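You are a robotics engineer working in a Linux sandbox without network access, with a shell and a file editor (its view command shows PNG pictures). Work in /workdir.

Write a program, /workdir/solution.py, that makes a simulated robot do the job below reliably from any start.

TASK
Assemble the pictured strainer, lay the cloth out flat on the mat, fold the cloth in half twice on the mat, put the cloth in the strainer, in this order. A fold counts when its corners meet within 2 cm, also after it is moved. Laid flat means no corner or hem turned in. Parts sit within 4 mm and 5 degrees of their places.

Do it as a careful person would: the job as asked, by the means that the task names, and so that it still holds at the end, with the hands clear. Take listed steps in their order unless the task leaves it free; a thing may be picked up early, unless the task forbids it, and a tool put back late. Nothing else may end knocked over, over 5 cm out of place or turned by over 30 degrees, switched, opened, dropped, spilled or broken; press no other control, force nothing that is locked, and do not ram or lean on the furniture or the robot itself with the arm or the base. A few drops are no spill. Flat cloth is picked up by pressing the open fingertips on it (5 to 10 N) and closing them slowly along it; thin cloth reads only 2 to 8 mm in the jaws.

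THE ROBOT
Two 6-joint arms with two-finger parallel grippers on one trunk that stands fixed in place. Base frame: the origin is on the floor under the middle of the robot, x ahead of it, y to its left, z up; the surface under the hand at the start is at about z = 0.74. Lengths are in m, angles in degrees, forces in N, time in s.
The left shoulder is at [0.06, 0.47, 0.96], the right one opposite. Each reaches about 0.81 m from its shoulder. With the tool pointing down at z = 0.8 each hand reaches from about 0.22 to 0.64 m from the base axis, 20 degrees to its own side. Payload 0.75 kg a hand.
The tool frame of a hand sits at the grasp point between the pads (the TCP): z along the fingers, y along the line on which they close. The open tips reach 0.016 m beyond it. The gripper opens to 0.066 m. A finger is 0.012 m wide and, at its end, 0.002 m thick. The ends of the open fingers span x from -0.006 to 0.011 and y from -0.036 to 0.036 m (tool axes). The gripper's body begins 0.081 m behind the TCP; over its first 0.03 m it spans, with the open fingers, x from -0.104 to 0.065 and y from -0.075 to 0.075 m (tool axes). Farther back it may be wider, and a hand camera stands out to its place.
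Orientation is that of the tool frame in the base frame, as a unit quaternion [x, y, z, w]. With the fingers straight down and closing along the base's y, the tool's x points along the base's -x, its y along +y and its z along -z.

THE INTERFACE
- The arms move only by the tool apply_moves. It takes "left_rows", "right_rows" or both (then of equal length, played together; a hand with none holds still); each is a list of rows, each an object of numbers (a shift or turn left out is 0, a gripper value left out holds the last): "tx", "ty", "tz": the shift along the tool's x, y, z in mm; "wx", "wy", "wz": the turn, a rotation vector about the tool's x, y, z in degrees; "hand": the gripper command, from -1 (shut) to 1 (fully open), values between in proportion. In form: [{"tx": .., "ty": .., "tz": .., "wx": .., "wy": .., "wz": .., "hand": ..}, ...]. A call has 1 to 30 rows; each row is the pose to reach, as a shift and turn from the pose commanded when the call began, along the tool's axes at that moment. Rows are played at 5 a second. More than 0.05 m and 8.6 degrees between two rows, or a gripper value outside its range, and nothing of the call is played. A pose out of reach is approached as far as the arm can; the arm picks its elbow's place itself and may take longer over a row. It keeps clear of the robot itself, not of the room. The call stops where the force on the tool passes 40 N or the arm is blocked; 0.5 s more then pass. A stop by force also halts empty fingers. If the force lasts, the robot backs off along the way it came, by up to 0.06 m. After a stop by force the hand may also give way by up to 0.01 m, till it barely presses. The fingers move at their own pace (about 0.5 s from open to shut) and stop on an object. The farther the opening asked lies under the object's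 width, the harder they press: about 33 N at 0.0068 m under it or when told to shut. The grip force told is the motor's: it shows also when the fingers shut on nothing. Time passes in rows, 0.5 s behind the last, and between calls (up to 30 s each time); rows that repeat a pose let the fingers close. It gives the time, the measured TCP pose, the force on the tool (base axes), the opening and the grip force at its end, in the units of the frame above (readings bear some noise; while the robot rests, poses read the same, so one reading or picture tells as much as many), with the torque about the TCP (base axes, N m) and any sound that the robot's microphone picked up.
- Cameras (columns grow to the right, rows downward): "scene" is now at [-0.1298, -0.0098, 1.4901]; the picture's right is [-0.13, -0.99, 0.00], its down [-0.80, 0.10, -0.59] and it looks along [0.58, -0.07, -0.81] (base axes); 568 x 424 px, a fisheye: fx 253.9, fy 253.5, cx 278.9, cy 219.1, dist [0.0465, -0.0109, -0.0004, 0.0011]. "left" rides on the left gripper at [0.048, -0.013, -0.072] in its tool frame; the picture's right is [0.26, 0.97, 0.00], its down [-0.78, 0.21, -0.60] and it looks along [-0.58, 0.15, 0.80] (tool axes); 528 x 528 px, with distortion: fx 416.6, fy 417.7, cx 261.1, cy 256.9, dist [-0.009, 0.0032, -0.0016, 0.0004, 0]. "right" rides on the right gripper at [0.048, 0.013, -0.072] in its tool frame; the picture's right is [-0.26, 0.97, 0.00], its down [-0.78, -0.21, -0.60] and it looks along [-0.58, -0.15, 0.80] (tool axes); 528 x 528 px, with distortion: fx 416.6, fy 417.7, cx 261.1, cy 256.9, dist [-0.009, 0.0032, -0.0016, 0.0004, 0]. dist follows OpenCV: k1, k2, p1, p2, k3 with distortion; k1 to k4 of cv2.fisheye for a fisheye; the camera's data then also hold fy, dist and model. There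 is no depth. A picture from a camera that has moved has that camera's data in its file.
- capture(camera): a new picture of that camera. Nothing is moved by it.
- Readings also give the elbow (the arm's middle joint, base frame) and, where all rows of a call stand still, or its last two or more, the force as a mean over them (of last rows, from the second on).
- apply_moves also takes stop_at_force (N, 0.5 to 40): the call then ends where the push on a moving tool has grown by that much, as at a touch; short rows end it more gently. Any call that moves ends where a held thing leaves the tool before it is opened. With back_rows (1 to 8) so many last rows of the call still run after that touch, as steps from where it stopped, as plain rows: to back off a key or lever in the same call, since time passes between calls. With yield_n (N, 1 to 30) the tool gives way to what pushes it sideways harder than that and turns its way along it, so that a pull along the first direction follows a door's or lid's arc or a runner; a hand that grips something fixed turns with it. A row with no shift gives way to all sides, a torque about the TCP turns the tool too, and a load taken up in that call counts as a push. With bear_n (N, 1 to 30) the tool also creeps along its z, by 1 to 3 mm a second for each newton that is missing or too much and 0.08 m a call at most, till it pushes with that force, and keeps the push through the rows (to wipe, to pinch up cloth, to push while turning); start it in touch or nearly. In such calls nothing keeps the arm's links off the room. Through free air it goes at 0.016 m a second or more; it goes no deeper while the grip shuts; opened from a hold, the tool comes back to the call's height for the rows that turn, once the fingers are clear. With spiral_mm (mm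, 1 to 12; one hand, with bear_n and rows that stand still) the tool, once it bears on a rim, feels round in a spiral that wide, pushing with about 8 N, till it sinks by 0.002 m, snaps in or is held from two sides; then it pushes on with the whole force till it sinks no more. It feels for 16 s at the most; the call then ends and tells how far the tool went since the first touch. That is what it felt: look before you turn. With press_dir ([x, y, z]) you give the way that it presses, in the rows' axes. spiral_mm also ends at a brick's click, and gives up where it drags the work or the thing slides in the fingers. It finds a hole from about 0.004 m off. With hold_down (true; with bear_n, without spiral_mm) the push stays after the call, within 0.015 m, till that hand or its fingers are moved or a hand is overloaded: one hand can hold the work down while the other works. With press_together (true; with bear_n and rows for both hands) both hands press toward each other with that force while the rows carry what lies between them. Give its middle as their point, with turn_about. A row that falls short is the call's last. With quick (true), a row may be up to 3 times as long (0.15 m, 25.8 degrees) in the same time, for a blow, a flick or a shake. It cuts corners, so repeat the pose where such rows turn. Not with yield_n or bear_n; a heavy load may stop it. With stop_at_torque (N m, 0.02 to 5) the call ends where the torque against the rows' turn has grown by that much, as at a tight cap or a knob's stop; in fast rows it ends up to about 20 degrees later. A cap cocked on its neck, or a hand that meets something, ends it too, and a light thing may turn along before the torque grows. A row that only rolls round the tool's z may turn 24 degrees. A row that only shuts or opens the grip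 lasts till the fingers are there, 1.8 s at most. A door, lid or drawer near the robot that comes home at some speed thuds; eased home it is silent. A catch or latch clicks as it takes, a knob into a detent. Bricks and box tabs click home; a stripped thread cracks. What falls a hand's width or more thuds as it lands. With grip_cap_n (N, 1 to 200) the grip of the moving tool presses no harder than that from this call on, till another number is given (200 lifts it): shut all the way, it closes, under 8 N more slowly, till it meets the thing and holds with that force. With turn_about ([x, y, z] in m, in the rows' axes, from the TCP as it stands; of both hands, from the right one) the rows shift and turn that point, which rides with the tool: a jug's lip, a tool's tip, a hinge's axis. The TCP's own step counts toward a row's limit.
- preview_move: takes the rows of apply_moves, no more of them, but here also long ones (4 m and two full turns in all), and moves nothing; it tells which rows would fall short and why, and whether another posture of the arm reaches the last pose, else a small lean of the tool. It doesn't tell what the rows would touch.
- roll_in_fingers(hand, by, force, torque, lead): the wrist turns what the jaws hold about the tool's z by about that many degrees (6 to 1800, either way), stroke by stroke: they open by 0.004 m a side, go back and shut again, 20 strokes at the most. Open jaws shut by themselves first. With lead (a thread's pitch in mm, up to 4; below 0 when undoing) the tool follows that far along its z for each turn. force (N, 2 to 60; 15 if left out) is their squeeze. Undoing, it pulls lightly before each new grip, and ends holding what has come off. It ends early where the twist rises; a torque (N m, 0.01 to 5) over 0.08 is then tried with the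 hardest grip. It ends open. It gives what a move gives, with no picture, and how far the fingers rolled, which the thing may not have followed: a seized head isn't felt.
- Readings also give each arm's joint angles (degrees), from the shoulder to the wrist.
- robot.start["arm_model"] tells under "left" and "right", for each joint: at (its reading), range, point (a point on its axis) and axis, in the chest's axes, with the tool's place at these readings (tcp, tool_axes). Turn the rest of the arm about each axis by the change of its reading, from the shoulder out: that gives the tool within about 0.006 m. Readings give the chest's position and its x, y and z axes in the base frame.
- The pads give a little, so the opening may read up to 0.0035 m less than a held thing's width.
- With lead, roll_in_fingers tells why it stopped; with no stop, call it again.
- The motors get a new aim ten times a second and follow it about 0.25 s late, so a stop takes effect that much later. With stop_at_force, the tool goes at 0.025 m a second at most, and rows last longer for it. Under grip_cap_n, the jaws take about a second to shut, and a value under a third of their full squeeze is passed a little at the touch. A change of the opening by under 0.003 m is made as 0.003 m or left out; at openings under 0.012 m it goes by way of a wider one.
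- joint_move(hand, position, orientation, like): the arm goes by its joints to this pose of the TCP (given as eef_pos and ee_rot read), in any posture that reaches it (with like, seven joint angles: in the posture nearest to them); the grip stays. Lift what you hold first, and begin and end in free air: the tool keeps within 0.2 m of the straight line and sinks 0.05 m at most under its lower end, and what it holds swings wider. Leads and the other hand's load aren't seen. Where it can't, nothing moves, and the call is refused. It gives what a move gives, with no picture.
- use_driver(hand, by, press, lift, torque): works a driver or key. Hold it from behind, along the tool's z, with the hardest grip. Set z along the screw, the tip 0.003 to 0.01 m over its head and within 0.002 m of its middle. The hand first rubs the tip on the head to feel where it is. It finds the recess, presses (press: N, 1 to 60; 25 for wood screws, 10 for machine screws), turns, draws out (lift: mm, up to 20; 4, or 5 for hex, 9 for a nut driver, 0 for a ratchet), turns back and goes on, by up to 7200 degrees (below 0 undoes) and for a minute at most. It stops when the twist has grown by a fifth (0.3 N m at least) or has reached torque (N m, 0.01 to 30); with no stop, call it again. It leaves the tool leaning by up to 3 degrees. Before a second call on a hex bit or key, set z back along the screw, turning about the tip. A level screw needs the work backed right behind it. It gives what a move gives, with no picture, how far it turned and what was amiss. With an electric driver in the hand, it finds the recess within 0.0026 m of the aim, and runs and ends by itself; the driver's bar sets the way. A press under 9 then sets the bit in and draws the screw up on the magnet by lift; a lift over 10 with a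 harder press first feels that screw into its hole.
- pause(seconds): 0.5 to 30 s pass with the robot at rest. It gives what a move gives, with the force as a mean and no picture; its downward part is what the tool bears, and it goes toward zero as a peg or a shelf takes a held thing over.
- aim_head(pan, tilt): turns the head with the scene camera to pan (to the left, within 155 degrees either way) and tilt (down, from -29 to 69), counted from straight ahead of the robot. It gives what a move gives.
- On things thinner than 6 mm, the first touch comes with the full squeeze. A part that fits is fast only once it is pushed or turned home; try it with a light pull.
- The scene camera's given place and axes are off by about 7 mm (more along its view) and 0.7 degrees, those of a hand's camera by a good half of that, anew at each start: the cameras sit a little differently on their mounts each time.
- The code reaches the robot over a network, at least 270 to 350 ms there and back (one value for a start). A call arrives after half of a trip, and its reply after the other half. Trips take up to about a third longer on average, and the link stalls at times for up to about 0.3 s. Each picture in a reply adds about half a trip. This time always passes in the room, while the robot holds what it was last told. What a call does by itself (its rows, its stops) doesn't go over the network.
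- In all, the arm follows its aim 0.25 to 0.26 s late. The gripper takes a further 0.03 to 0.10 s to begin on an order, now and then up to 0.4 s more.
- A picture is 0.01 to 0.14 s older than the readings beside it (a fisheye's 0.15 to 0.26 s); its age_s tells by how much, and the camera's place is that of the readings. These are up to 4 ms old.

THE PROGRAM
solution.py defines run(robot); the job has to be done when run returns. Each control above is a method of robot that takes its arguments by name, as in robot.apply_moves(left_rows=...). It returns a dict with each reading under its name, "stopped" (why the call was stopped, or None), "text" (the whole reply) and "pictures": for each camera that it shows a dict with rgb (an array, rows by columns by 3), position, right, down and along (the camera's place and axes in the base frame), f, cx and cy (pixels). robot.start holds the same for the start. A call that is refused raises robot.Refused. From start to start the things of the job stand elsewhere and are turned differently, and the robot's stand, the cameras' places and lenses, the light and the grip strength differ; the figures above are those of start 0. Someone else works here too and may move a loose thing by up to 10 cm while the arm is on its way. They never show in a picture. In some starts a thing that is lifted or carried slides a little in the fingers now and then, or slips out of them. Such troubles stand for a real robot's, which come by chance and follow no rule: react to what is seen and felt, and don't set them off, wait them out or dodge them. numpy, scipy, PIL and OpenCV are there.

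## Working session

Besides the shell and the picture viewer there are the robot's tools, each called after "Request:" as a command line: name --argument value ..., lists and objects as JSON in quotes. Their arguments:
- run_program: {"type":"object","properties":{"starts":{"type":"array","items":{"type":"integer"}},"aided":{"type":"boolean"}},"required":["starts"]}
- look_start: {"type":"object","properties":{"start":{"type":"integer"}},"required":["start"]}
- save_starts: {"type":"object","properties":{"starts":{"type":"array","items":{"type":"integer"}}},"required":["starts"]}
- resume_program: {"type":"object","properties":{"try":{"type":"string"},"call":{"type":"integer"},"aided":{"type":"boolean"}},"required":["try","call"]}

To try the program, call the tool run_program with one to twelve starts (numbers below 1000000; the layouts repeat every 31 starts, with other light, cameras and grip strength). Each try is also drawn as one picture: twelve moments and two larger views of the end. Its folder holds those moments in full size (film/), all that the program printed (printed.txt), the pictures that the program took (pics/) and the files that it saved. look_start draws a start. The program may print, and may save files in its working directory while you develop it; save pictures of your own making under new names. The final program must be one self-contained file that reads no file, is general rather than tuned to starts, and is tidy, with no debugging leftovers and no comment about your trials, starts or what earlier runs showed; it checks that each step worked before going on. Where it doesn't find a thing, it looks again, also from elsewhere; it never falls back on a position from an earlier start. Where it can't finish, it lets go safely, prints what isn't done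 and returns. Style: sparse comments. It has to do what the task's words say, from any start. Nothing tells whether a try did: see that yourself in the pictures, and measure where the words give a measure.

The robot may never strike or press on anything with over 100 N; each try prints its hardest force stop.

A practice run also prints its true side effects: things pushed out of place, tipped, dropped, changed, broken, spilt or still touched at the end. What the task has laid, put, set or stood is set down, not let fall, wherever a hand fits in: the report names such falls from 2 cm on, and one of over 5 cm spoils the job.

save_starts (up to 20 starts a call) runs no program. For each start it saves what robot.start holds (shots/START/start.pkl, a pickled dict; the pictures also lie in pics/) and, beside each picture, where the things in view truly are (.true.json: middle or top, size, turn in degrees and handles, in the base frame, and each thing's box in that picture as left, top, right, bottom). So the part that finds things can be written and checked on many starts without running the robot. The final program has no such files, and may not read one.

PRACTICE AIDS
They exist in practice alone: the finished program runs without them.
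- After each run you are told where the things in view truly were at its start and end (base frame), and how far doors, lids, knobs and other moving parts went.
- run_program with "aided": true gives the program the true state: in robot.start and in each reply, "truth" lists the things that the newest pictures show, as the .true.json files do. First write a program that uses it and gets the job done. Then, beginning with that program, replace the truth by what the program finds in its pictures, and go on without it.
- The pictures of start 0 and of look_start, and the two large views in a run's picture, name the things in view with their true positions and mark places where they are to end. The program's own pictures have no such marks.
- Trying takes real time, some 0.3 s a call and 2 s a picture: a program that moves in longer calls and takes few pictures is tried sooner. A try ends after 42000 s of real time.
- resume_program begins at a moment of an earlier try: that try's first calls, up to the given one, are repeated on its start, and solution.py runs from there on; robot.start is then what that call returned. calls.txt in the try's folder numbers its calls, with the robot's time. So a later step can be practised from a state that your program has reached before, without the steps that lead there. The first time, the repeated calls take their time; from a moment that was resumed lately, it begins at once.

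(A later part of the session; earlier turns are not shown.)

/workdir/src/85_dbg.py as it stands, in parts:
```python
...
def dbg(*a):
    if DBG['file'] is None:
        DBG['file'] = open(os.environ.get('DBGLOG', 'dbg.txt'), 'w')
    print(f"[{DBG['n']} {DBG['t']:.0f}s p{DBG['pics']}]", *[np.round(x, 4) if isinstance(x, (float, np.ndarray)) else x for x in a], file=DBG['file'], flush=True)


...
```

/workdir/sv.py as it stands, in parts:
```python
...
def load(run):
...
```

View /workdir/v/a.png

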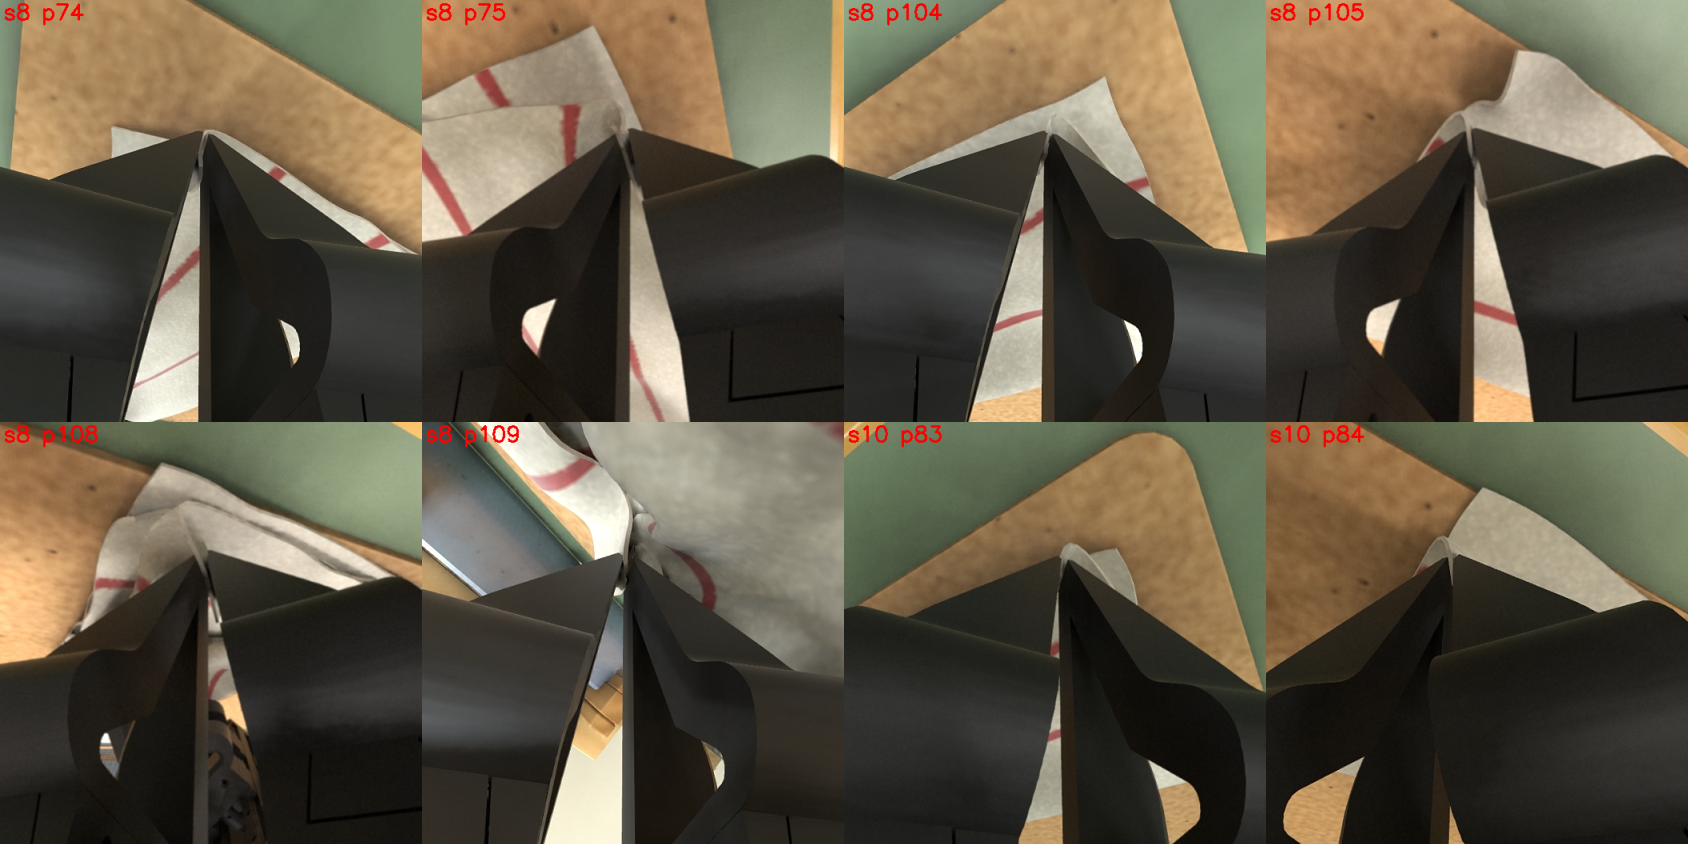

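```bash
cd /workdir && for s in 2 5; do echo "=== $s"; grep -v -E "^\[[0-9]+ [0-9]+s p[0-9]+\] (true rails|grasp|at grasp|rail again)" runs/018_start$s/dbg.txt | sed -n '12,62p' | cut -c1-130; done
```

```text
=== 2
[48 97s p21] rail 0.9873179 0.9714 [ 0.6927 -0.2315  0.74  ] -1.2682
[48 97s p21] rail 0.97490203 0.7732 [ 0.6107 -0.2661  0.74  ] 0.498
[58 116s p22] gripped 0.0148 33.4 [-0.4 -0.7 -0.4 -0.2 -0.   0.2]
[64 124s p24] side dish 2 0.6118 [-0.9  0.8  0.  -0.  -0.  -0. ]
[64 124s p24] held 0.9574 [-0.5 -0.8 -1.6 -0.1 -0.5 -0.1]
[69 131s p24] eased 0 [ 1.4  0.7 12.8 -0.  -0.  -0.1]
[70 133s p24] eased 0 [ 2.2  1.2 10.5  0.2 -0.3 -0.2]
[71 135s p24] eased 0 [ 2.1  1.1  8.6  0.2 -0.2 -0.5]
[72 137s p24] eased 0 [ 2.9  0.9  8.5  0.1 -0.5 -0.4]
[73 139s p24] eased 1 [ 2.8  0.9  8.5  0.2 -0.4 -0.2]
[74 141s p24] eased 2 [ 2.7  0.9  8.5  0.3 -0.6 -0.2]
[75 143s p24] eased 3 [ 2.5  1.   8.3  0.3 -0.6 -0.4]
[81 149s p26] side dish 2 0.6707 [-0.1  0.   0.  -0.  -0.  -0. ]
[81 149s p26] held 0.9708 [-0.5  0.   0.7 -0.5 -0.6 -0.1]
[84 154s p26] eased 0 [-1.1  0.1 11.4 -0.1  0.1  0.2]
[85 156s p26] eased 0 [ 0.6  0.1  9.2  0.  -0.2 -0.3]
[86 158s p26] eased 0 [ 1.   0.4  9.1  0.2 -0.4  0. ]
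[87 160s p26] eased 1 [ 1.1  0.5  8.7  0.2 -0.5  0.1]
[88 162s p26] eased 2 [ 0.6  0.3  8.7  0.3 -0.6  0.1]
[89 164s p26] eased 3 [ 0.9  0.7  8.6  0.2 -0.3  0.2]
[95 169s p28] side dish 2 0.6829 [-0.  -0.1  0.  -0.  -0.  -0. ]
[95 169s p28] held 0.9577 [-0.3 -0.9 -0.8 -0.5 -0.5  0. ]
[99 175s p28] eased 0 [-0.4 -0.7 11.  -0.   0.2 -0.2]
[100 177s p28] eased 0 [ 0.5  0.6  9.   0.4 -0.3 -0.3]
[101 179s p28] eased 0 [ 1.3  0.3  7.9  0.3 -0.3 -0.4]
[102 181s p28] eased 0 [ 1.  -0.1  6.5  0.2 -0.1 -0.5]
[103 183s p28] eased 0 [ 1.4  0.1  5.4  0.3 -0.3 -0.4]
[104 185s p28] eased 0 [ 1.5 -0.2  4.6  0.4 -0.4 -0.4]
[105 187s p28] eased 1 [ 1.4 -0.4  4.1  0.5 -0.5 -0.3]
[106 189s p28] eased 2 [ 1.  -0.3  4.1  0.4 -0.5 -0.2]
[107 191s p28] eased 3 [ 1.  -0.1  4.1  0.5 -0.5 -0.3]
[113 197s p30] side dish 2 0.6988 [-0.2  0.4  0.  -0.  -0.   0. ]
[113 197s p30] held 0.9388 [-1.   0.7  1.   1.2 -0.6 -0.1]
[116 202s p30] eased 0 [ 1.3  0.1 12.9  0.1 -0.2 -0.2]
[117 204s p30] eased 0 [ 0.5  0.2  9.4 -0.1  0.1 -0. ]
[118 206s p30] eased 0 [ 1.4  0.7  8.8  0.  -0.3  0.1]
[119 208s p30] eased 1 [ 1.6  0.8  8.7  0.3 -0.3 -0. ]
[120 210s p30] eased 2 [ 1.7  0.9  8.6  0.4 -0.6 -0.2]
[121 212s p30] eased 3 [ 2.   0.8  8.6  0.2 -0.5 -0.3]
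[130 222s p32] side dish 2 0.7167 [ 0.2 -0.1  0.  -0.  -0.  -0. ]
[130 222s p32] inspect 0.2162 [-2.6  2.1  5.5  1.6 -0.4 -0.2] 0.0098
[138 236s p34] dish 0.8644077 0.9375 [ 0.4058 -0.2731  0.74  ] 0.559 [{'name': 'stoneware dish', 'centre': [0.398, -0.275, 0.765],
[142 247s p36] rail 0.9869316 0.9906 [ 0.6926 -0.2316  0.74  ] -1.2464
[142 247s p36] rail 0.9750825 0.7879 [ 0.6108 -0.2659  0.74  ] 0.5196
[142 247s p36] rail 0.7054286 0.0328 [ 0.4508 -0.5776  0.74  ] -89.6647
[142 247s p36] rail 0.68357587 0.0328 [ 0.7207 -0.5983  0.74  ] -89.7508
[142 247s p36] rail 0.56278455 0.2051 [ 0.9104 -0.0351  0.74  ] -0.0614
[153 266s p37] gripped 0.0148 32.9 [ 0.3 -0.5 -0.6 -0.2  0.1 -0.1]
[159 276s p39] side dish 2 0.631 [-1.3  0.7  0.  -0.  -0.  -0.1]
[159 276s p39] held 0.4589 [-0.6 -0.9 -4.3 -0.4 -0.1  0.1]
[164 283s p39] eased 0 [10.6  1.9 17.5  1.1 -1.5 -0.7]
=== 5
[48 100s p21] rail 0.99976826 0.9703 [ 0.6344 -0.3951  0.74  ] -3.059
[48 100s p21] rail 0.99807423 0.9776 [ 0.709  -0.4194  0.74  ] 5.8066
[56 118s p22] gripped 0.0154 24.9 [-0.5  0.1 -0.9  0.1  0.3  0.1]
[62 127s p24] side dish 2 0.7273 [-0.6 -0.1  0.   0.   0.   0. ]
[62 127s p24] held 0.8448 [ 1.2 -0.7 -0.5 -0.  -0.4  0.1]
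[65 132s p24] eased 0 [ 0.3  0.8 12.2  0.  -0.1  0. ]
[66 134s p24] eased 0 [-0.9  0.5  8.9  0.1  0.1 -0.2]
[67 137s p24] eased 0 [-0.8  0.7  5.9 -0.   0.  -0.1]
[68 139s p24] eased 0 [-0.7 -0.1  3.4 -0.   0.1 -0.1]
[69 141s p24] eased 0 [ 0.5  0.5  2.6  0.2 -0.5 -0.2]
[70 143s p24] eased 1 [ 0.7  0.5  2.5  0.1 -0.5 -0.1]
[71 145s p24] eased 2 [ 0.3  0.6  2.4  0.1 -0.2  0. ]
[72 147s p24] eased 3 [ 0.4  0.7  2.3  0.2 -0.3 -0.4]
[78 153s p26] side dish 2 0.6962 [-0.2 -0.4  0.   0.   0.   0.1]
[78 153s p26] held 0.8644 [ 1.3 -1.  -0.  -2.  -0.3  0.5]
[80 157s p26] eased 0 [-0.9 -0.3 11.6 -0.1  0.4  0.1]
[81 160s p26] eased 0 [-0.6 -0.4  8.7 -0.   0.   0.1]
[82 162s p26] eased 0 [-1.9 -0.3  4.5 -0.   0.  -0.2]
[83 164s p26] eased 0 [-1.1 -0.3  2.5  0.  -0.1 -0.2]
[84 166s p26] eased 0 [-0.8 -0.3  2.1  0.  -0.3 -0.3]
[85 168s p26] eased 1 [-1.  -0.4  1.7 -0.   0.  -0.4]
[86 170s p26] eased 2 [-0.7 -0.3  1.2  0.  -0.  -0.2]
[93 178s p28] side dish 2 0.8523 [0.2 0.6 0.  0.  0.  0. ]
[93 178s p28] inspect 0.9143 [-0.9 -0.4  3.2 -1.9 -2.3 -0.7] 0.0089
[100 189s p29] gripped 0.015 25.0 [ 0.5  0.3  0.7  0.3  0.  -0.2]
[106 196s p31] side dish 2 0.7013 [-0.1 -0.5  0.  -0.   0.   0. ]
[106 196s p31] held 0.8571 [ 0.6  0.3  1.1  0.3 -0.4  0.5]
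[111 204s p31] eased 0 [-0.8  0.2 13.1 -0.2  0.1  0.4]
[112 206s p31] eased 0 [-1.  -0.3 10.3 -0.4  0.3  0.6]
[113 208s p31] eased 0 [-1.1 -0.   7.4 -0.3  0.3  0.4]
[114 210s p31] eased 0 [-1.   0.   4.9 -0.3  0.2  0.3]
[115 213s p31] eased 0 [-0.9  0.2  1.9 -0.3  0.3  0.4]
[116 215s p31] eased 0 [-0.3  0.8 -0.1 -0.1  0.1  0.4]
[123 223s p33] side dish 2 0.8556 [0.  0.4 0.  0.  0.  0.1]
[123 223s p33] inspect 1.0 [ 0.5  0.3 -0.9  0.  -2.4  0.1] 0.0016
[134 240s p34] gripped 0.015 25.2 [-1.2  0.3 -3.8 -0.2  0.1  0. ]
[140 249s p36] side dish 2 0.7474 [ 0.7 -0.1  0.  -0.   0.  -0. ]
[140 249s p36] held 0.8772 [ 0.3  0.2  0.4  0.  -0.3  0.2]
[145 256s p36] eased 0 [ 0.4 -1.7 12.7 -0.1  0.1 -0.3]
[146 258s p36] eased 0 [ 0.3 -1.8  9.3 -0.2  0.2 -0.6]
[147 260s p36] eased 0 [ 1.9 -0.7  8.1  0.1 -0.  -0.3]
[148 262s p36] eased 0 [ 2.7 -1.1  8.  -0.  -0.1 -0.6]
[149 265s p36] eased 1 [ 1.5 -1.3  8.1 -0.1  0.2 -0.3]
[150 267s p36] eased 2 [ 1.6 -1.4  8.   0.1 -0.2 -0.4]
[151 269s p36] eased 3 [ 1.3 -1.7  7.9 -0.   0.  -0.8]
[157 275s p38] side dish 2 0.7684 [ 0.1 -0.2  0.   0.  -0.  -0.1]
[157 275s p38] held 0.8644 [ 1.7 -1.7 -1.3  0.1 -0.3  0.2]
[162 282s p38] eased 0 [-1.1 -0.4 11.8 -0.4  0.1  0.2]
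[163 284s p38] eased 0 [-0.5  0.2  7.7 -0.4  0.2  0.5]
[164 286s p38] eased 0 [-0.3  0.8  4.5 -0.2 -0.1  0.3]
[165 289s p38] eased 0 [ 0.   1.4  2.4 -0.2  0.2  0.4]
```

```bash
cd /workdir && cat > an13.py <<'EOF'
"""true offset of the rail at each ease step"""
import pickle,sys,re,glob,numpy as np
for d in sorted(glob.glob(f'runs/{sys.argv[1]}_start*'),key=lambda d:int(d.split('start')[1])):
    start,calls,notes=pickle.load(open(d+'/log.pkl','rb')); calls=[c for c in calls if not isinstance(c[2],str)]
    dish=None; seq=[]; last=-9
    def flush():
        if seq:
            a=np.array(seq); k=np.argmin(np.abs(a[:,3]-8.3))
            print(d[5:],int(a[0,0]),'seat',int(a[0,8]),'n',len(a),'end h %.1f'%a[-1,3],'| est x',a[:,1].round(1).tolist()[:7],'true x',a[:,4].astype(int).tolist()[:7],'yaw',a[k,7],'ty',a[k,5])
        seq.clear()
    for l in open(d+'/dbg.txt'):
        m=re.match(r'\[(\d+) .*\] eased (\d) \[(.*)\]',l)
        if not m: continue
        n=int(m[1]); v=[float(x) for x in m[3].split()]
        if n!=last+1: flush()
        last=n
        for c in calls[max(0,n-12):n]:
            for t in c[2].get('truth') or []:
                if t['name']=='stoneware dish': dish=np.array(t['centre'])
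        rails=[t for t in calls[n-1][2].get('truth') or [] if t['name']=='bearer rail']
        if not rails or dish is None or calls[n-1][2]['right_width']<0.012: continue
        r=min(rails,key=lambda t:abs(t['centre'][0]-calls[n-1][2]['right_eef_pos'][0])+abs(t['centre'][1]-dish[1]))
        o=(np.array(r['centre'])-dish)*1000; seat=round(o[0]/75)
        seq.append([n,v[0],v[1],v[2],round(o[0]-75*seat),round(o[1]),o[2],(r['yaw']%180)-90,seat])
    flush()
EOF
python3 an13.py 018 | cut -c1-190
```

```text
018_start0 66 seat -1 n 5 end h 0.6 | est x [-0.1, -0.4, -0.5, -0.1, -0.0] true x [1, 1, 0, 1, 1] yaw 0.0 ty 1.0
018_start0 94 seat 0 n 6 end h 8.9 | est x [0.9, 0.4, 1.4, 1.7, 2.0, 1.6] true x [2, 2, 3, 3, 3, 3] yaw 0.0 ty 1.0
018_start0 109 seat 0 n 6 end h 9.0 | est x [0.8, 0.8, 1.6, 1.7, 2.0, 1.3] true x [2, 2, 3, 3, 4, 3] yaw 0.0 ty 0.0
018_start0 122 seat 0 n 8 end h 4.8 | est x [-0.2, 0.6, 0.6, 0.6, 1.0, 1.1, 1.1] true x [1, 2, 2, 2, 2, 2, 2] yaw -1.0 ty -1.0
018_start0 137 seat 0 n 6 end h 9.0 | est x [-0.3, -0.3, 1.9, 2.0, 1.9, 0.7] true x [1, 2, 3, 3, 3, 2] yaw 0.0 ty -1.0
018_start0 167 seat 0 n 8 end h 3.4 | est x [0.6, -0.3, 0.7, 0.3, 1.0, 1.2, 1.5] true x [1, 0, 1, 1, 2, 2, 2] yaw 0.0 ty 0.0
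018_start0 185 seat 0 n 6 end h 8.9 | est x [0.6, 0.5, 1.7, 2.0, 1.5, 2.0] true x [2, 2, 3, 4, 3, 3] yaw 0.0 ty 0.0
018_start0 199 seat 0 n 7 end h 4.5 | est x [-0.6, -0.8, -0.8, -0.5, 0.6, 0.5, 0.5] true x [1, 1, 1, 1, 2, 2, 2] yaw 0.0 ty -1.0
018_start0 213 seat 0 n 5 end h -0.2 | est x [-1.1, -0.7, -0.9, -0.8, -0.3] true x [0, 0, 0, 0, 1] yaw 0.0 ty 1.0
018_start0 267 seat 1 n 7 end h 8.2 | est x [0.0, -0.1, 1.0, 1.8, 2.1, 1.6, 1.8] true x [1, 1, 2, 2, 3, 2, 2] yaw 0.0 ty 0.0
018_start0 281 seat 1 n 8 end h 4.8 | est x [-0.2, -0.2, 0.6, 0.6, 0.7, 1.1, 0.8] true x [2, 1, 2, 2, 2, 3, 2] yaw 0.0 ty -1.0
018_start0 297 seat 1 n 5 end h 0.1 | est x [-1.4, -0.5, -0.4, -0.8, -0.1] true x [-1, 0, 0, 0, 0] yaw 0.0 ty 0.0
018_start1 63 seat -1 n 6 end h 11.1 | est x [1.6, 3.3, 3.1, 2.5, 2.8, 2.9] true x [2, 4, 4, 3, 3, 3] yaw 0.0 ty 4.0
018_start1 79 seat -1 n 8 end h 4.7 | est x [-0.3, -0.4, 1.3, 1.6, 1.6, 1.7, 1.7] true x [1, 1, 2, 2, 2, 2, 2] yaw 0.0 ty 1.0
018_start1 94 seat -1 n 9 end h 0.2 | est x [0.9, 1.3, 1.6, 1.5, 2.6, -0.7, -0.7] true x [2, 2, 2, 2, 3, 0, 0] yaw 0.0 ty 2.0
018_start1 128 seat 0 n 6 end h 7.4 | est x [1.5, 2.4, 2.8, 2.9, 2.9, 2.9] true x [3, 3, 4, 4, 4, 4] yaw 0.0 ty 2.0
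018_start1 141 seat 0 n 6 end h 6.8 | est x [-0.3, 0.9, 2.0, 2.1, 2.2, 2.1] true x [2, 2, 4, 4, 4, 4] yaw 0.0 ty 2.0
018_start1 157 seat 0 n 7 end h 6.1 | est x [0.9, 1.0, 0.9, 0.3, 0.8, 0.8, 0.2] true x [2, 2, 2, 1, 1, 1, 1] yaw 0.0 ty 5.0
018_start1 171 seat 0 n 5 end h 0.7 | est x [-0.3, -2.1, -1.4, -0.5, -0.3] true x [1, -1, 0, 1, 1] yaw 0.0 ty 0.0
018_start1 202 seat 1 n 7 end h 11.5 | est x [2.3, 3.7, 3.9, 2.9, 2.4, 3.3, 3.4] true x [3, 5, 5, 4, 4, 5, 5] yaw 0.0 ty 3.0
018_start1 217 seat 1 n 5 end h -0.5 | est x [-0.6, -1.0, -0.3, -0.5, -0.6] true x [0, 0, 0, 0, 0] yaw 0.0 ty 1.0
018_start2 69 seat -1 n 7 end h 8.3 | est x [1.4, 2.2, 2.1, 2.9, 2.8, 2.7, 2.5] true x [3, 3, 3, 4, 4, 4, 3] yaw 0.0 ty 2.0
018_start2 84 seat -1 n 6 end h 8.6 | est x [-1.1, 0.6, 1.0, 1.1, 0.6, 0.9] true x [0, 2, 2, 2, 2, 2] yaw 0.0 ty 1.0
018_start2 99 seat -1 n 9 end h 4.1 | est x [-0.4, 0.5, 1.3, 1.0, 1.4, 1.5, 1.4] true x [1, 1, 2, 2, 2, 2, 2] yaw -1.0 ty 1.0
018_start2 116 seat -1 n 6 end h 8.6 | est x [1.3, 0.5, 1.4, 1.6, 1.7, 2.0] true x [3, 2, 3, 3, 3, 3] yaw 0.0 ty 2.0
018_start2 164 seat -1 n 4 end h 16.7 | est x [10.6, 9.2, 7.4, 7.5] true x [12, 11, 11, 11] yaw 0.0 ty 2.0
018_start3 69 seat -1 n 6 end h 0.5 | est x [0.3, -0.7, -0.8, 0.4, 0.3, 0.4] true x [0, -1, 0, 1, 1, 1] yaw 0.0 ty 1.0
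018_start3 101 seat 0 n 9 end h 4.2 | est x [1.7, -0.7, -0.2, 0.6, 0.5, 0.6, 0.2] true x [3, 0, 1, 2, 2, 2, 1] yaw 0.0 ty 1.0
018_start3 120 seat 0 n 10 end h 4.4 | est x [2.1, -0.2, 2.2, 2.6, 1.1, 1.6, 2.0] true x [3, 1, 3, 3, 2, 2, 3] yaw -1.0 ty 1.0
018_start3 140 seat 0 n 6 end h -0.0 | est x [0.9, 0.0, 0.0, -0.1, -0.8, 0.1] true x [1, 1, 1, 1, 0, 1] yaw 0.0 ty 2.0
018_start3 172 seat 1 n 8 end h 3.2 | est x [1.7, 1.7, 0.7, 1.6, 1.8, 2.0, 2.3] true x [2, 2, 1, 2, 2, 2, 3] yaw 0.0 ty 1.0
018_start3 188 seat 1 n 7 end h 2.2 | est x [-0.5, -0.0, 1.0, 1.0, 1.0, 1.0, 1.0] true x [0, 0, 1, 1, 1, 1, 1] yaw 0.0 ty 3.0
018_start3 205 seat 1 n 5 end h 0.3 | est x [-1.8, -1.3, -1.4, -1.2, -1.1] true x [0, 0, 0, 1, 1] yaw 0.0 ty -1.0
018_start4 67 seat -1 n 7 end h 7.1 | est x [0.5, 0.5, 1.9, 1.9, 1.9, 2.0, 2.0] true x [2, 1, 3, 3, 3, 3, 3] yaw 0.0 ty 2.0
018_start4 84 seat -1 n 6 end h 8.2 | est x [-0.0, -0.3, 0.8, 0.9, 0.9, 1.1] true x [2, 1, 2, 2, 2, 2] yaw 0.0 ty 2.0
018_start4 97 seat -1 n 7 end h 6.8 | est x [-0.9, -0.4, 0.8, 0.9, 0.9, 0.9, 1.1] true x [0, 1, 2, 2, 2, 2, 2] yaw 0.0 ty 1.0
018_start4 114 seat -1 n 6 end h 7.9 | est x [0.4, -0.1, 1.5, 1.6, 1.7, 1.8] true x [2, 2, 3, 3, 3, 3] yaw 0.0 ty 1.0
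018_start4 159 seat -1 n 4 end h 24.9 | est x [10.4, 9.2, 8.7, 6.5] true x [12, 11, 11, 8] yaw 0.0 ty 3.0
018_start4 235 seat -1 n 4 end h 24.3 | est x [12.3, 10.1, 8.7, 8.4] true x [14, 14, 13, 13] yaw 0.0 ty 5.0
018_start4 248 seat -1 n 4 end h 24.3 | est x [-0.5, -0.8, -0.8, -0.9] true x [1, 1, 1, 1] yaw 0.0 ty 1.0
018_start5 65 seat -1 n 8 end h 2.3 | est x [0.3, -0.9, -0.8, -0.7, 0.5, 0.7, 0.3] true x [0, -1, -1, -1, 0, 1, 0] yaw 0.0 ty 3.0
018_start5 80 seat -1 n 7 end h 1.2 | est x [-0.9, -0.6, -1.9, -1.1, -0.8, -1.0, -0.7] true x [-1, -1, -2, -2, -2, -1, -1] yaw 0.0 ty 2.0
018_start5 111 seat -1 n 6 end h -0.1 | est x [-0.8, -1.0, -1.1, -1.0, -0.9, -0.3] true x [0, 0, 0, -1, 0, 0] yaw 0.0 ty 1.0
018_start5 145 seat 0 n 7 end h 7.9 | est x [0.4, 0.3, 1.9, 2.7, 1.5, 1.6, 1.3] true x [2, 2, 3, 4, 3, 3, 3] yaw 0.0 ty 0.0
018_start5 162 seat 0 n 8 end h 1.6 | est x [-1.1, -0.5, -0.3, 0.0, 0.7, 0.8, 0.8] true x [-1, 0, 0, 0, 1, 1, 1] yaw 0.0 ty 2.0
018_start5 196 seat 0 n 8 end h 3.2 | est x [0.2, 0.9, -0.1, 0.6, 1.2, 1.3, 1.3] true x [1, 1, 1, 1, 1, 1, 2] yaw 0.0 ty 1.0
018_start5 213 seat 0 n 6 end h 11.4 | est x [1.3, 2.3, 3.1, 3.2, 3.0, 3.8] true x [3, 3, 4, 4, 4, 5] yaw 0.0 ty 3.0
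018_start5 229 seat 0 n 7 end h 6.6 | est x [0.2, 0.8, 1.6, 2.8, 3.6, 2.4, 1.4] true x [1, 2, 2, 4, 4, 3, 2] yaw 0.0 ty 1.0
018_start5 244 seat 0 n 11 end h 3.7 | est x [0.8, 0.9, 1.7, 3.6, 3.6, 1.2, 1.4] true x [1, 1, 2, 4, 4, 2, 2] yaw -1.0 ty -1.0
018_start5 284 seat 1 n 7 end h 7.1 | est x [-0.2, -0.5, 1.3, 1.3, 1.5, 2.2, 1.7] true x [0, 0, 2, 2, 2, 3, 2] yaw 0.0 ty 2.0
018_start5 301 seat 1 n 10 end h 2.5 | est x [0.8, 1.6, 0.9, 1.1, 1.1, 0.6, 1.4] true x [0, 1, 0, 1, 1, 0, 1] yaw 0.0 ty 4.0
018_start5 321 seat 1 n 8 end h 2.2 | est x [1.2, -0.1, 0.3, 1.1, 1.3, 1.4, 0.8] true x [1, 0, 0, 1, 1, 1, 0] yaw 0.0 ty 3.0
018_start5 337 seat 1 n 8 end h 4.1 | est x [-0.7, -0.4, 0.1, 0.5, 1.5, 1.8, 1.3] true x [1, 1, 2, 2, 3, 3, 3] yaw -1.0 ty 0.0
018_start6 65 seat -1 n 7 end h 7.2 | est x [0.2, 0.9, 1.2, 1.3, 1.4, 1.5, 1.3] true x [1, 1, 2, 2, 2, 2, 2] yaw 0.0 ty 3.0
018_start6 82 seat -1 n 7 end h 7.3 | est x [1.7, 1.4, 0.8, 1.5, 2.7, 2.7, 2.3] true x [3, 3, 2, 3, 4, 4, 4] yaw 0.0 ty 1.0
018_start6 99 seat -1 n 7 end h 6.5 | est x [0.7, 0.6, 0.5, 1.3, 1.5, 1.5, 1.4] true x [1, 2, 1, 2, 2, 2, 2] yaw 0.0 ty 3.0
018_start6 114 seat -1 n 7 end h 7.0 | est x [0.3, 0.7, 1.9, 2.1, 2.2, 2.3, 2.3] true x [2, 2, 3, 3, 3, 3, 3] yaw 0.0 ty 2.0
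018_start6 159 seat -1 n 4 end h 17.5 | est x [10.6, 7.9, 7.7, 7.5] true x [12, 11, 12, 12] yaw -1.0 ty 2.0
018_start6 170 seat -1 n 4 end h 24.7 | est x [2.6, 3.1, 3.5, 3.5] true x [3, 4, 4, 4] yaw -1.0 ty 2.0
018_start6 295 seat -1 n 4 end h 19.4 | est x [11.3, 7.2, 6.5, 4.9] true x [14, 14, 14, 14] yaw 0.0 ty -1.0
018_start7 64 seat -1 n 9 end h -0.0 | est x [-0.6, -0.6, -0.1, 0.3, 0.6, 0.9, 0.9] true x [0, 0, 0, 1, 1, 1, 1] yaw -1.0 ty 1.0
018_start7 96 seat 0 n 7 end h 2.4 | est x [-0.3, -0.3, 0.2, 0.4, 0.4, 0.3, 0.2] true x [0, 1, 1, 1, 1, 1, 1] yaw 0.0 ty 3.0
018_start7 112 seat 0 n 7 end h 6.4 | est x [1.2, 1.0, 0.6, 1.2, 2.2, 2.0, 2.3] true x [2, 2, 1, 2, 2, 2, 2] yaw 0.0 ty 3.0
018_start7 126 seat 0 n 6 end h -0.6 | est x [0.3, 0.0, 0.4, 0.5, -0.4, 0.5] true x [1, 0, 1, 1, 0, 1] yaw 0.0 ty 3.0
018_start7 159 seat 1 n 9 end h 3.6 | est x [0.1, 0.3, 0.3, 0.8, 1.3, 1.2, 2.1] true x [1, 1, 1, 2, 2, 2, 2] yaw 0.0 ty 1.0
018_start7 178 seat 1 n 11 end h 3.4 | est x [-0.4, 0.6, 0.4, 0.8, 0.9, -0.0, 1.1] true x [0, 1, 1, 1, 1, 1, 2] yaw -1.0 ty 2.0
018_start7 197 seat 1 n 7 end h 7.0 | est x [0.1, 0.6, 1.3, 1.8, 2.0, 1.9, 2.3] true x [1, 1, 2, 2, 2, 2, 2] yaw 0.0 ty 3.0
018_start7 214 seat 1 n 7 end h 7.7 | est x [0.1, 0.1, 0.7, 1.9, 3.0, 2.7, 2.6] true x [1, 1, 2, 3, 4, 3, 3] yaw 0.0 ty 1.0
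018_start7 247 seat 1 n 5 end h -0.4 | est x [-0.6, -1.8, -1.6, -1.7, -0.3] true x [1, 0, 0, -1, 1] yaw 0.0 ty -1.0
018_start8 68 seat -1 n 7 end h 1.5 | est x [-1.4, -1.1, -0.9, 0.6, 0.7, 0.7, 0.5] true x [-1, -1, 0, 1, 1, 1, 1] yaw 0.0 ty 2.0
018_start8 99 seat -1 n 5 end h -0.8 | est x [-0.8, -1.5, -0.6, 0.6, 1.1] true x [-1, -2, -1, 0, 0] yaw 0.0 ty 1.0
018_start8 128 seat 0 n 6 end h 0.0 | est x [-0.0, -0.4, -0.6, -1.2, -0.4, -0.7] true x [1, 0, 1, 0, 1, 0] yaw 0.0 ty 1.0
018_start8 162 seat 1 n 5 end h -0.6 | est x [0.4, -0.3, 0.2, -0.1, 0.2] true x [0, 0, 0, 0, 0] yaw -1.0 ty 0.0
018_start9 87 seat -1 n 7 end h 7.5 | est x [-0.0, 1.8, 2.7, 2.8, 2.8, 2.8, 2.0] true x [1, 3, 4, 4, 4, 4, 3] yaw -1.0 ty 2.0
018_start9 102 seat -1 n 6 end h 8.2 | est x [-0.4, -0.5, 1.7, 1.8, 2.5, 2.3] true x [1, 1, 3, 4, 4, 4] yaw -1.0 ty 1.0
018_start9 116 seat -1 n 8 end h 2.9 | est x [0.9, -1.2, -0.6, 0.5, 0.6, 0.8, 0.8] true x [2, 0, 1, 2, 2, 2, 2] yaw 0.0 ty 1.0
018_start9 131 seat -1 n 5 end h -1.0 | est x [0.0, -0.9, -0.0, -0.8, -0.1] true x [1, 0, 1, 0, 1] yaw 0.0 ty 2.0
018_start9 182 seat 0 n 6 end h 7.8 | est x [1.0, -0.1, 1.6, 2.6, 1.9, 1.7] true x [3, 2, 3, 4, 3, 3] yaw -1.0 ty 1.0
018_start9 196 seat 0 n 6 end h 6.5 | est x [-0.7, -0.7, 0.5, 0.6, 0.8, 1.2] true x [0, 0, 1, 2, 2, 2] yaw 0.0 ty 2.0
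018_start9 209 seat 0 n 6 end h 8.3 | est x [-0.5, -0.5, 0.3, 0.5, 1.2, 1.1] true x [2, 2, 2, 2, 3, 3] yaw 1.0 ty 0.0
018_start9 224 seat 0 n 7 end h 7.0 | est x [-0.4, -0.3, 0.4, 0.8, 1.5, 1.9, 0.8] true x [1, 1, 2, 2, 2, 3, 2] yaw 0.0 ty 1.0
018_start9 254 seat 0 n 5 end h -0.3 | est x [-1.2, -0.5, -0.5, -0.4, -0.2] true x [0, 1, 1, 1, 1] yaw 0.0 ty 1.0
018_start9 284 seat 1 n 8 end h 3.6 | est x [0.4, 0.5, 1.0, 1.7, 1.7, 1.9, 2.0] true x [1, 1, 2, 3, 3, 3, 3] yaw -1.0 ty 0.0
018_start9 299 seat 1 n 9 end h 5.8 | est x [0.8, 1.3, 0.3, 1.2, 1.5, 2.1, 2.0] true x [1, 2, 1, 2, 2, 2, 2] yaw 0.0 ty 2.0
018_start9 318 seat 1 n 10 end h 2.0 | est x [-0.0, -0.6, -0.4, -0.2, 0.2, 0.8, 0.8] true x [0, 0, 0, 0, 0, 1, 1] yaw 0.0 ty 2.0
018_start9 338 seat 1 n 7 end h 1.3 | est x [-0.0, -0.2, -0.1, 0.1, 0.8, 0.2, 1.0] true x [0, 0, 0, 0, 1, 0, 1] yaw -1.0 ty 3.0
018_start9 371 seat 1 n 7 end h 0.1 | est x [-0.4, -0.5, -0.9, -0.8, -0.1, -0.2, -0.1] true x [0, 0, 0, 0, 1, 1, 1] yaw 0.0 ty 1.0
018_start10 67 seat -1 n 7 end h 6.8 | est x [0.1, 0.4, 1.3, 1.5, 1.5, 1.7, 1.9] true x [0, 1, 2, 2, 2, 2, 2] yaw 0.0 ty 0.0
018_start10 81 seat -1 n 6 end h 7.8 | est x [0.0, 1.3, 1.7, 2.4, 3.0, 2.5] true x [1, 2, 2, 3, 3, 3] yaw 0.0 ty 0.0
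018_start10 95 seat -1 n 5 end h -0.6 | est x [-0.2, -1.1, -0.2, 0.1, 0.3] true x [0, -1, 0, 0, 0] yaw 0.0 ty 2.0
018_start10 156 seat 0 n 6 end h 7.8 | est x [-0.4, -0.9, 1.3, 1.3, 1.2, 1.5] true x [1, 1, 3, 3, 3, 3] yaw 0.0 ty 1.0
018_start10 169 seat 0 n 5 end h -0.3 | est x [-0.6, -0.7, -0.2, -1.0, -0.4] true x [0, 0, 1, 0, 0] yaw 0.0 ty 1.0
018_start10 198 seat 1 n 5 end h -0.1 | est x [-0.1, -0.8, -0.6, -0.3, -0.1] true x [1, 0, 0, 1, 1] yaw 0.0 ty 1.0
018_start11 68 seat -1 n 7 end h 3.2 | est x [0.3, -0.1, 0.5, 0.9, 0.9, 1.0, 1.0] true x [1, 1, 1, 1, 1, 1, 1] yaw 0.0 ty 1.0
018_start11 84 seat -1 n 6 end h 7.8 | est x [1.3, 1.0, 2.7, 2.7, 2.8, 2.5] true x [3, 2, 4, 4, 4, 3] yaw 0.0 ty 1.0
018_start11 99 seat -1 n 7 end h 7.5 | est x [0.3, 1.2, 1.1, 1.4, 1.4, 1.5, 1.7] true x [1, 2, 2, 2, 2, 2, 2] yaw -1.0 ty 2.0
018_start11 116 seat -1 n 5 end h 0.9 | est x [-0.7, -0.6, -0.6, -0.4, -0.2] true x [1, 1, 1, 1, 1] yaw 0.0 ty 1.0
018_start11 146 seat 0 n 5 end h 0.6 | est x [-0.7, -1.6, -1.7, -0.9, -0.6] true x [1, 0, 0, 1, 1] yaw 0.0 ty 0.0
018_start11 175 seat 1 n 7 end h 8.0 | est x [0.6, 0.8, 0.9, 1.8, 2.1, 1.2, 1.3] true x [2, 2, 2, 3, 3, 3, 3] yaw 0.0 ty 1.0
018_start11 192 seat 1 n 7 end h 8.4 | est x [0.2, 0.4, 1.7, 1.4, 1.1, 0.6, 1.6] true x [1, 2, 3, 2, 2, 2, 2] yaw -1.0 ty 2.0
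018_start11 209 seat 1 n 7 end h 8.6 | est x [0.7, 0.5, 1.0, 2.5, 2.5, 2.1, 1.3] true x [2, 2, 2, 3, 3, 3, 2] yaw 0.0 ty 1.0
018_start11 226 seat 1 n 7 end h 7.8 | est x [0.1, 0.9, 1.7, 2.7, 2.8, 2.3, 2.1] true x [1, 2, 2, 3, 3, 3, 2] yaw -1.0 ty 2.0
018_start11 258 seat 1 n 5 end h 12.2 | est x [0.8, 2.2, 3.2, 2.5, 2.1] true x [2, 3, 4, 4, 3] yaw 0.0 ty 3.0
018_start11 273 seat 1 n 7 end h 9.1 | est x [-0.7, -0.4, 0.7, 1.3, 1.5, 0.8, 2.0] true x [1, 1, 2, 3, 3, 2, 3] yaw 0.0 ty 1.0
018_start11 288 seat 1 n 5 end h 0.2 | est x [-0.7, -0.6, -0.4, -0.6, -0.2] true x [0, 0, 1, 0, 1] yaw 0.0 ty 1.0
```

```bash
cd /workdir && tail -42 runs/018_start9/dbg.txt | cut -c1-220 | grep -v "^ *\^"; python3 - <<'EOF'
import pickle,numpy as np
s,calls,n=pickle.load(open('/workdir/runs/018_start9/log.pkl','rb'))
for c in calls[-4:]:
    print(c[0], {k:(v if 'rows' not in k else len(v)) for k,v in c[1].items()}, c[2] if isinstance(c[2],str) else (c[2]['left_eef_pos'],c[2]['left_joint angles'],c[2]['right_eef_pos'],c[2]['right_joint angles'],c[2]['stopped']))
EOF
grep -h -E "held thing|STOPPED" runs/018_start*/dbg.txt | awk '{$1="";$2="";$3="";print}' | sed 's/row [0-9]*//g; s/short by.*//' | cut -c1-130 | sort | uniq -c
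```

```text
[456 732s p85] STOPPED stopped in row 4 (right hand): the held thing left the tool; the commanded pose is now the measured one
[460 741s p85] STOPPED left hand out of reach, approached as far as the arm can: row 20 (row 20: the arm would meet the other arm; short by 0.022 m and 1.0 degrees)
[461 741s p86] REFUSED joint_move it found no way there; nothing moved
[461 741s p86] FAILED it found no way there; nothing moved Traceback (most recent call last):
  File "solution.py", line 2157, in run
    sieve = assemble(rig, mat)
  File "solution.py", line 1234, in assemble
    work.place_sieve()
    ~~~~~~~~~~~~~~~~^^
  File "solution.py", line 1223, in place_sieve
    sieve, done = self.inspect([SIEVE, SIEVE_RIM], SIEVE_SEAT)
                  ~~~~~~~~~~~~^^^^^^^^^^^^^^^^^^^^^^^^^^^^^^^^
  File "solution.py", line 1064, in inspect
    views = self.side_views((self.dish @ seat)[:3, 3] + UP * 0.02)
  File "solution.py", line 981, in side_views
    views = sum((self.rig.look_at(self.rig.left, target, yaw, 15, 0.37, 0) for yaw in self.side_yaws), [])
  File "solution.py", line 981, in <genexpr>
    views = sum((self.rig.look_at(self.rig.left, target, yaw, 15, 0.37, 0) for yaw in self.side_yaws), [])
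                 ~~~~~~~~~~~~~~~~^^^^^^^^^^^^^^^^^^^^^^^^^^^^^^^^^^^^^^^^^
  File "solution.py", line 398, in look_at
    self.travel({arm: T}, FULL_OPEN)
    ~~~~~~~~~~~^^^^^^^^^^^^^^^^^^^^^
  File "solution.py", line 494, in travel
    self.sync(arm, arm.q)
    ~~~~~~~~~^^^^^^^^^^^^
  File "solution.py", line 410, in sync
    self.take(self.robot.joint_move(hand=arm.name, position=T[:3, 3].tolist(),
              ~~~~~~~~~~~~~~~~~~~~~^^^^^^^^^^^^^^^^^^^^^^^^^^^^^^^^^^^^^^^^^^^
                                    orientation=Rotation.from_matrix(T[:3, :3]).as_quat().tolist(),
                                    like=np.insert(np.degrees(aim), 2, 0.0).tolist()))
  File "solution.py", line 2001, in call
    r = getattr(s.robot, name)(**k)
           ~~~~~~~~~~~~^^
Refused: it found no way there; nothing moved

[461 741s p86] cpu 22.1087
apply_moves {'right_rows': 3} ([0.3407, 0.5561, 0.977], [-19.6, -10.8, 0.0, 118.1, 3.9, 71.4, -15.0], [0.2878, -0.0154, 0.9645], [61.9, 35.5, 0.0, 55.8, 3.9, 92.9, -22.4], None)
apply_moves {'left_rows': 24} ([0.4188, -0.001, 1.0013], [52.6, 39.4, 0.0, 43.3, 0.2, 80.4, 10.4], [0.2781, -0.0127, 0.9675], [62.9, 35.3, 0.0, 55.5, 4.2, 93.8, -21.8], None)
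     15    STOPPED left hand out of reach, approached as far as the arm can:  (: the arm would meet the other arm; 
      1    STOPPED right hand out of reach, approached as far as the arm can:  (: the arm is stretched; 
      4    STOPPED stopped in  (left hand): the arm was blocked (hand on the other arm); the commanded pose is now the measured one
      2    STOPPED stopped in  (left hand): the arm was blocked; the commanded pose is now the measured one
      1    STOPPED stopped in  (left hand): the force on the tool passed its limit at 40 N (the readings are from after the stop) (hand on
      1    STOPPED stopped in  (left hand): the force on the tool passed its limit at 41 N (the readings are from after the stop) (hand on
      8    STOPPED stopped in  (left hand): the held thing left the tool; the commanded pose is now the measured one
      1    STOPPED stopped in  (right hand): the force on the tool passed its limit at 40 N (the readings are from after the stop); the co
      2    STOPPED stopped in  (right hand): the force on the tool passed its limit at 42 N (the readings are from after the stop); the co
      1    STOPPED stopped in  (right hand): the force on the tool passed its limit at 43 N (the readings are from after the stop); the co
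      3    STOPPED stopped in  (right hand): the force on the tool passed its limit at 45 N (the readings are from after the stop); the co
      2    STOPPED stopped in  (right hand): the force on the tool passed its limit at 46 N (the readings are from after the stop); the co
      3    STOPPED stopped in  (right hand): the force on the tool passed its limit at 47 N (the readings are from after the stop); the co
      2    STOPPED stopped in  (right hand): the force on the tool passed its limit at 48 N (the readings are from after the stop); the co
      1    STOPPED stopped in  (right hand): the force on the tool passed its limit at 49 N (the readings are from after the stop); the co
      1    STOPPED stopped in  (right hand): the force on the tool passed its limit at 51 N (the readings are from after the stop); the co
      3    STOPPED stopped in  (right hand): the force on the tool passed its limit at 52 N (the readings are from after the stop); the co
      1    STOPPED stopped in  (right hand): the force on the tool passed its limit at 53 N (the readings are from after the stop); the co
      1    STOPPED stopped in  (right hand): the force on the tool passed its limit at 55 N (the readings are from after the stop); the co
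      1    STOPPED stopped in  (right hand): the force on the tool passed its limit at 57 N (the readings are from after the stop); the co
      1    STOPPED stopped in  (right hand): the force on the tool passed its limit at 58 N (the readings are from after the stop); the co
      6    STOPPED stopped in  (right hand): the held thing left the tool; the commanded pose is now the measured oneTraceback (most recent call last):
  File "<stdin>", line 4, in <module>
KeyError: 'left_eef_pos'
```

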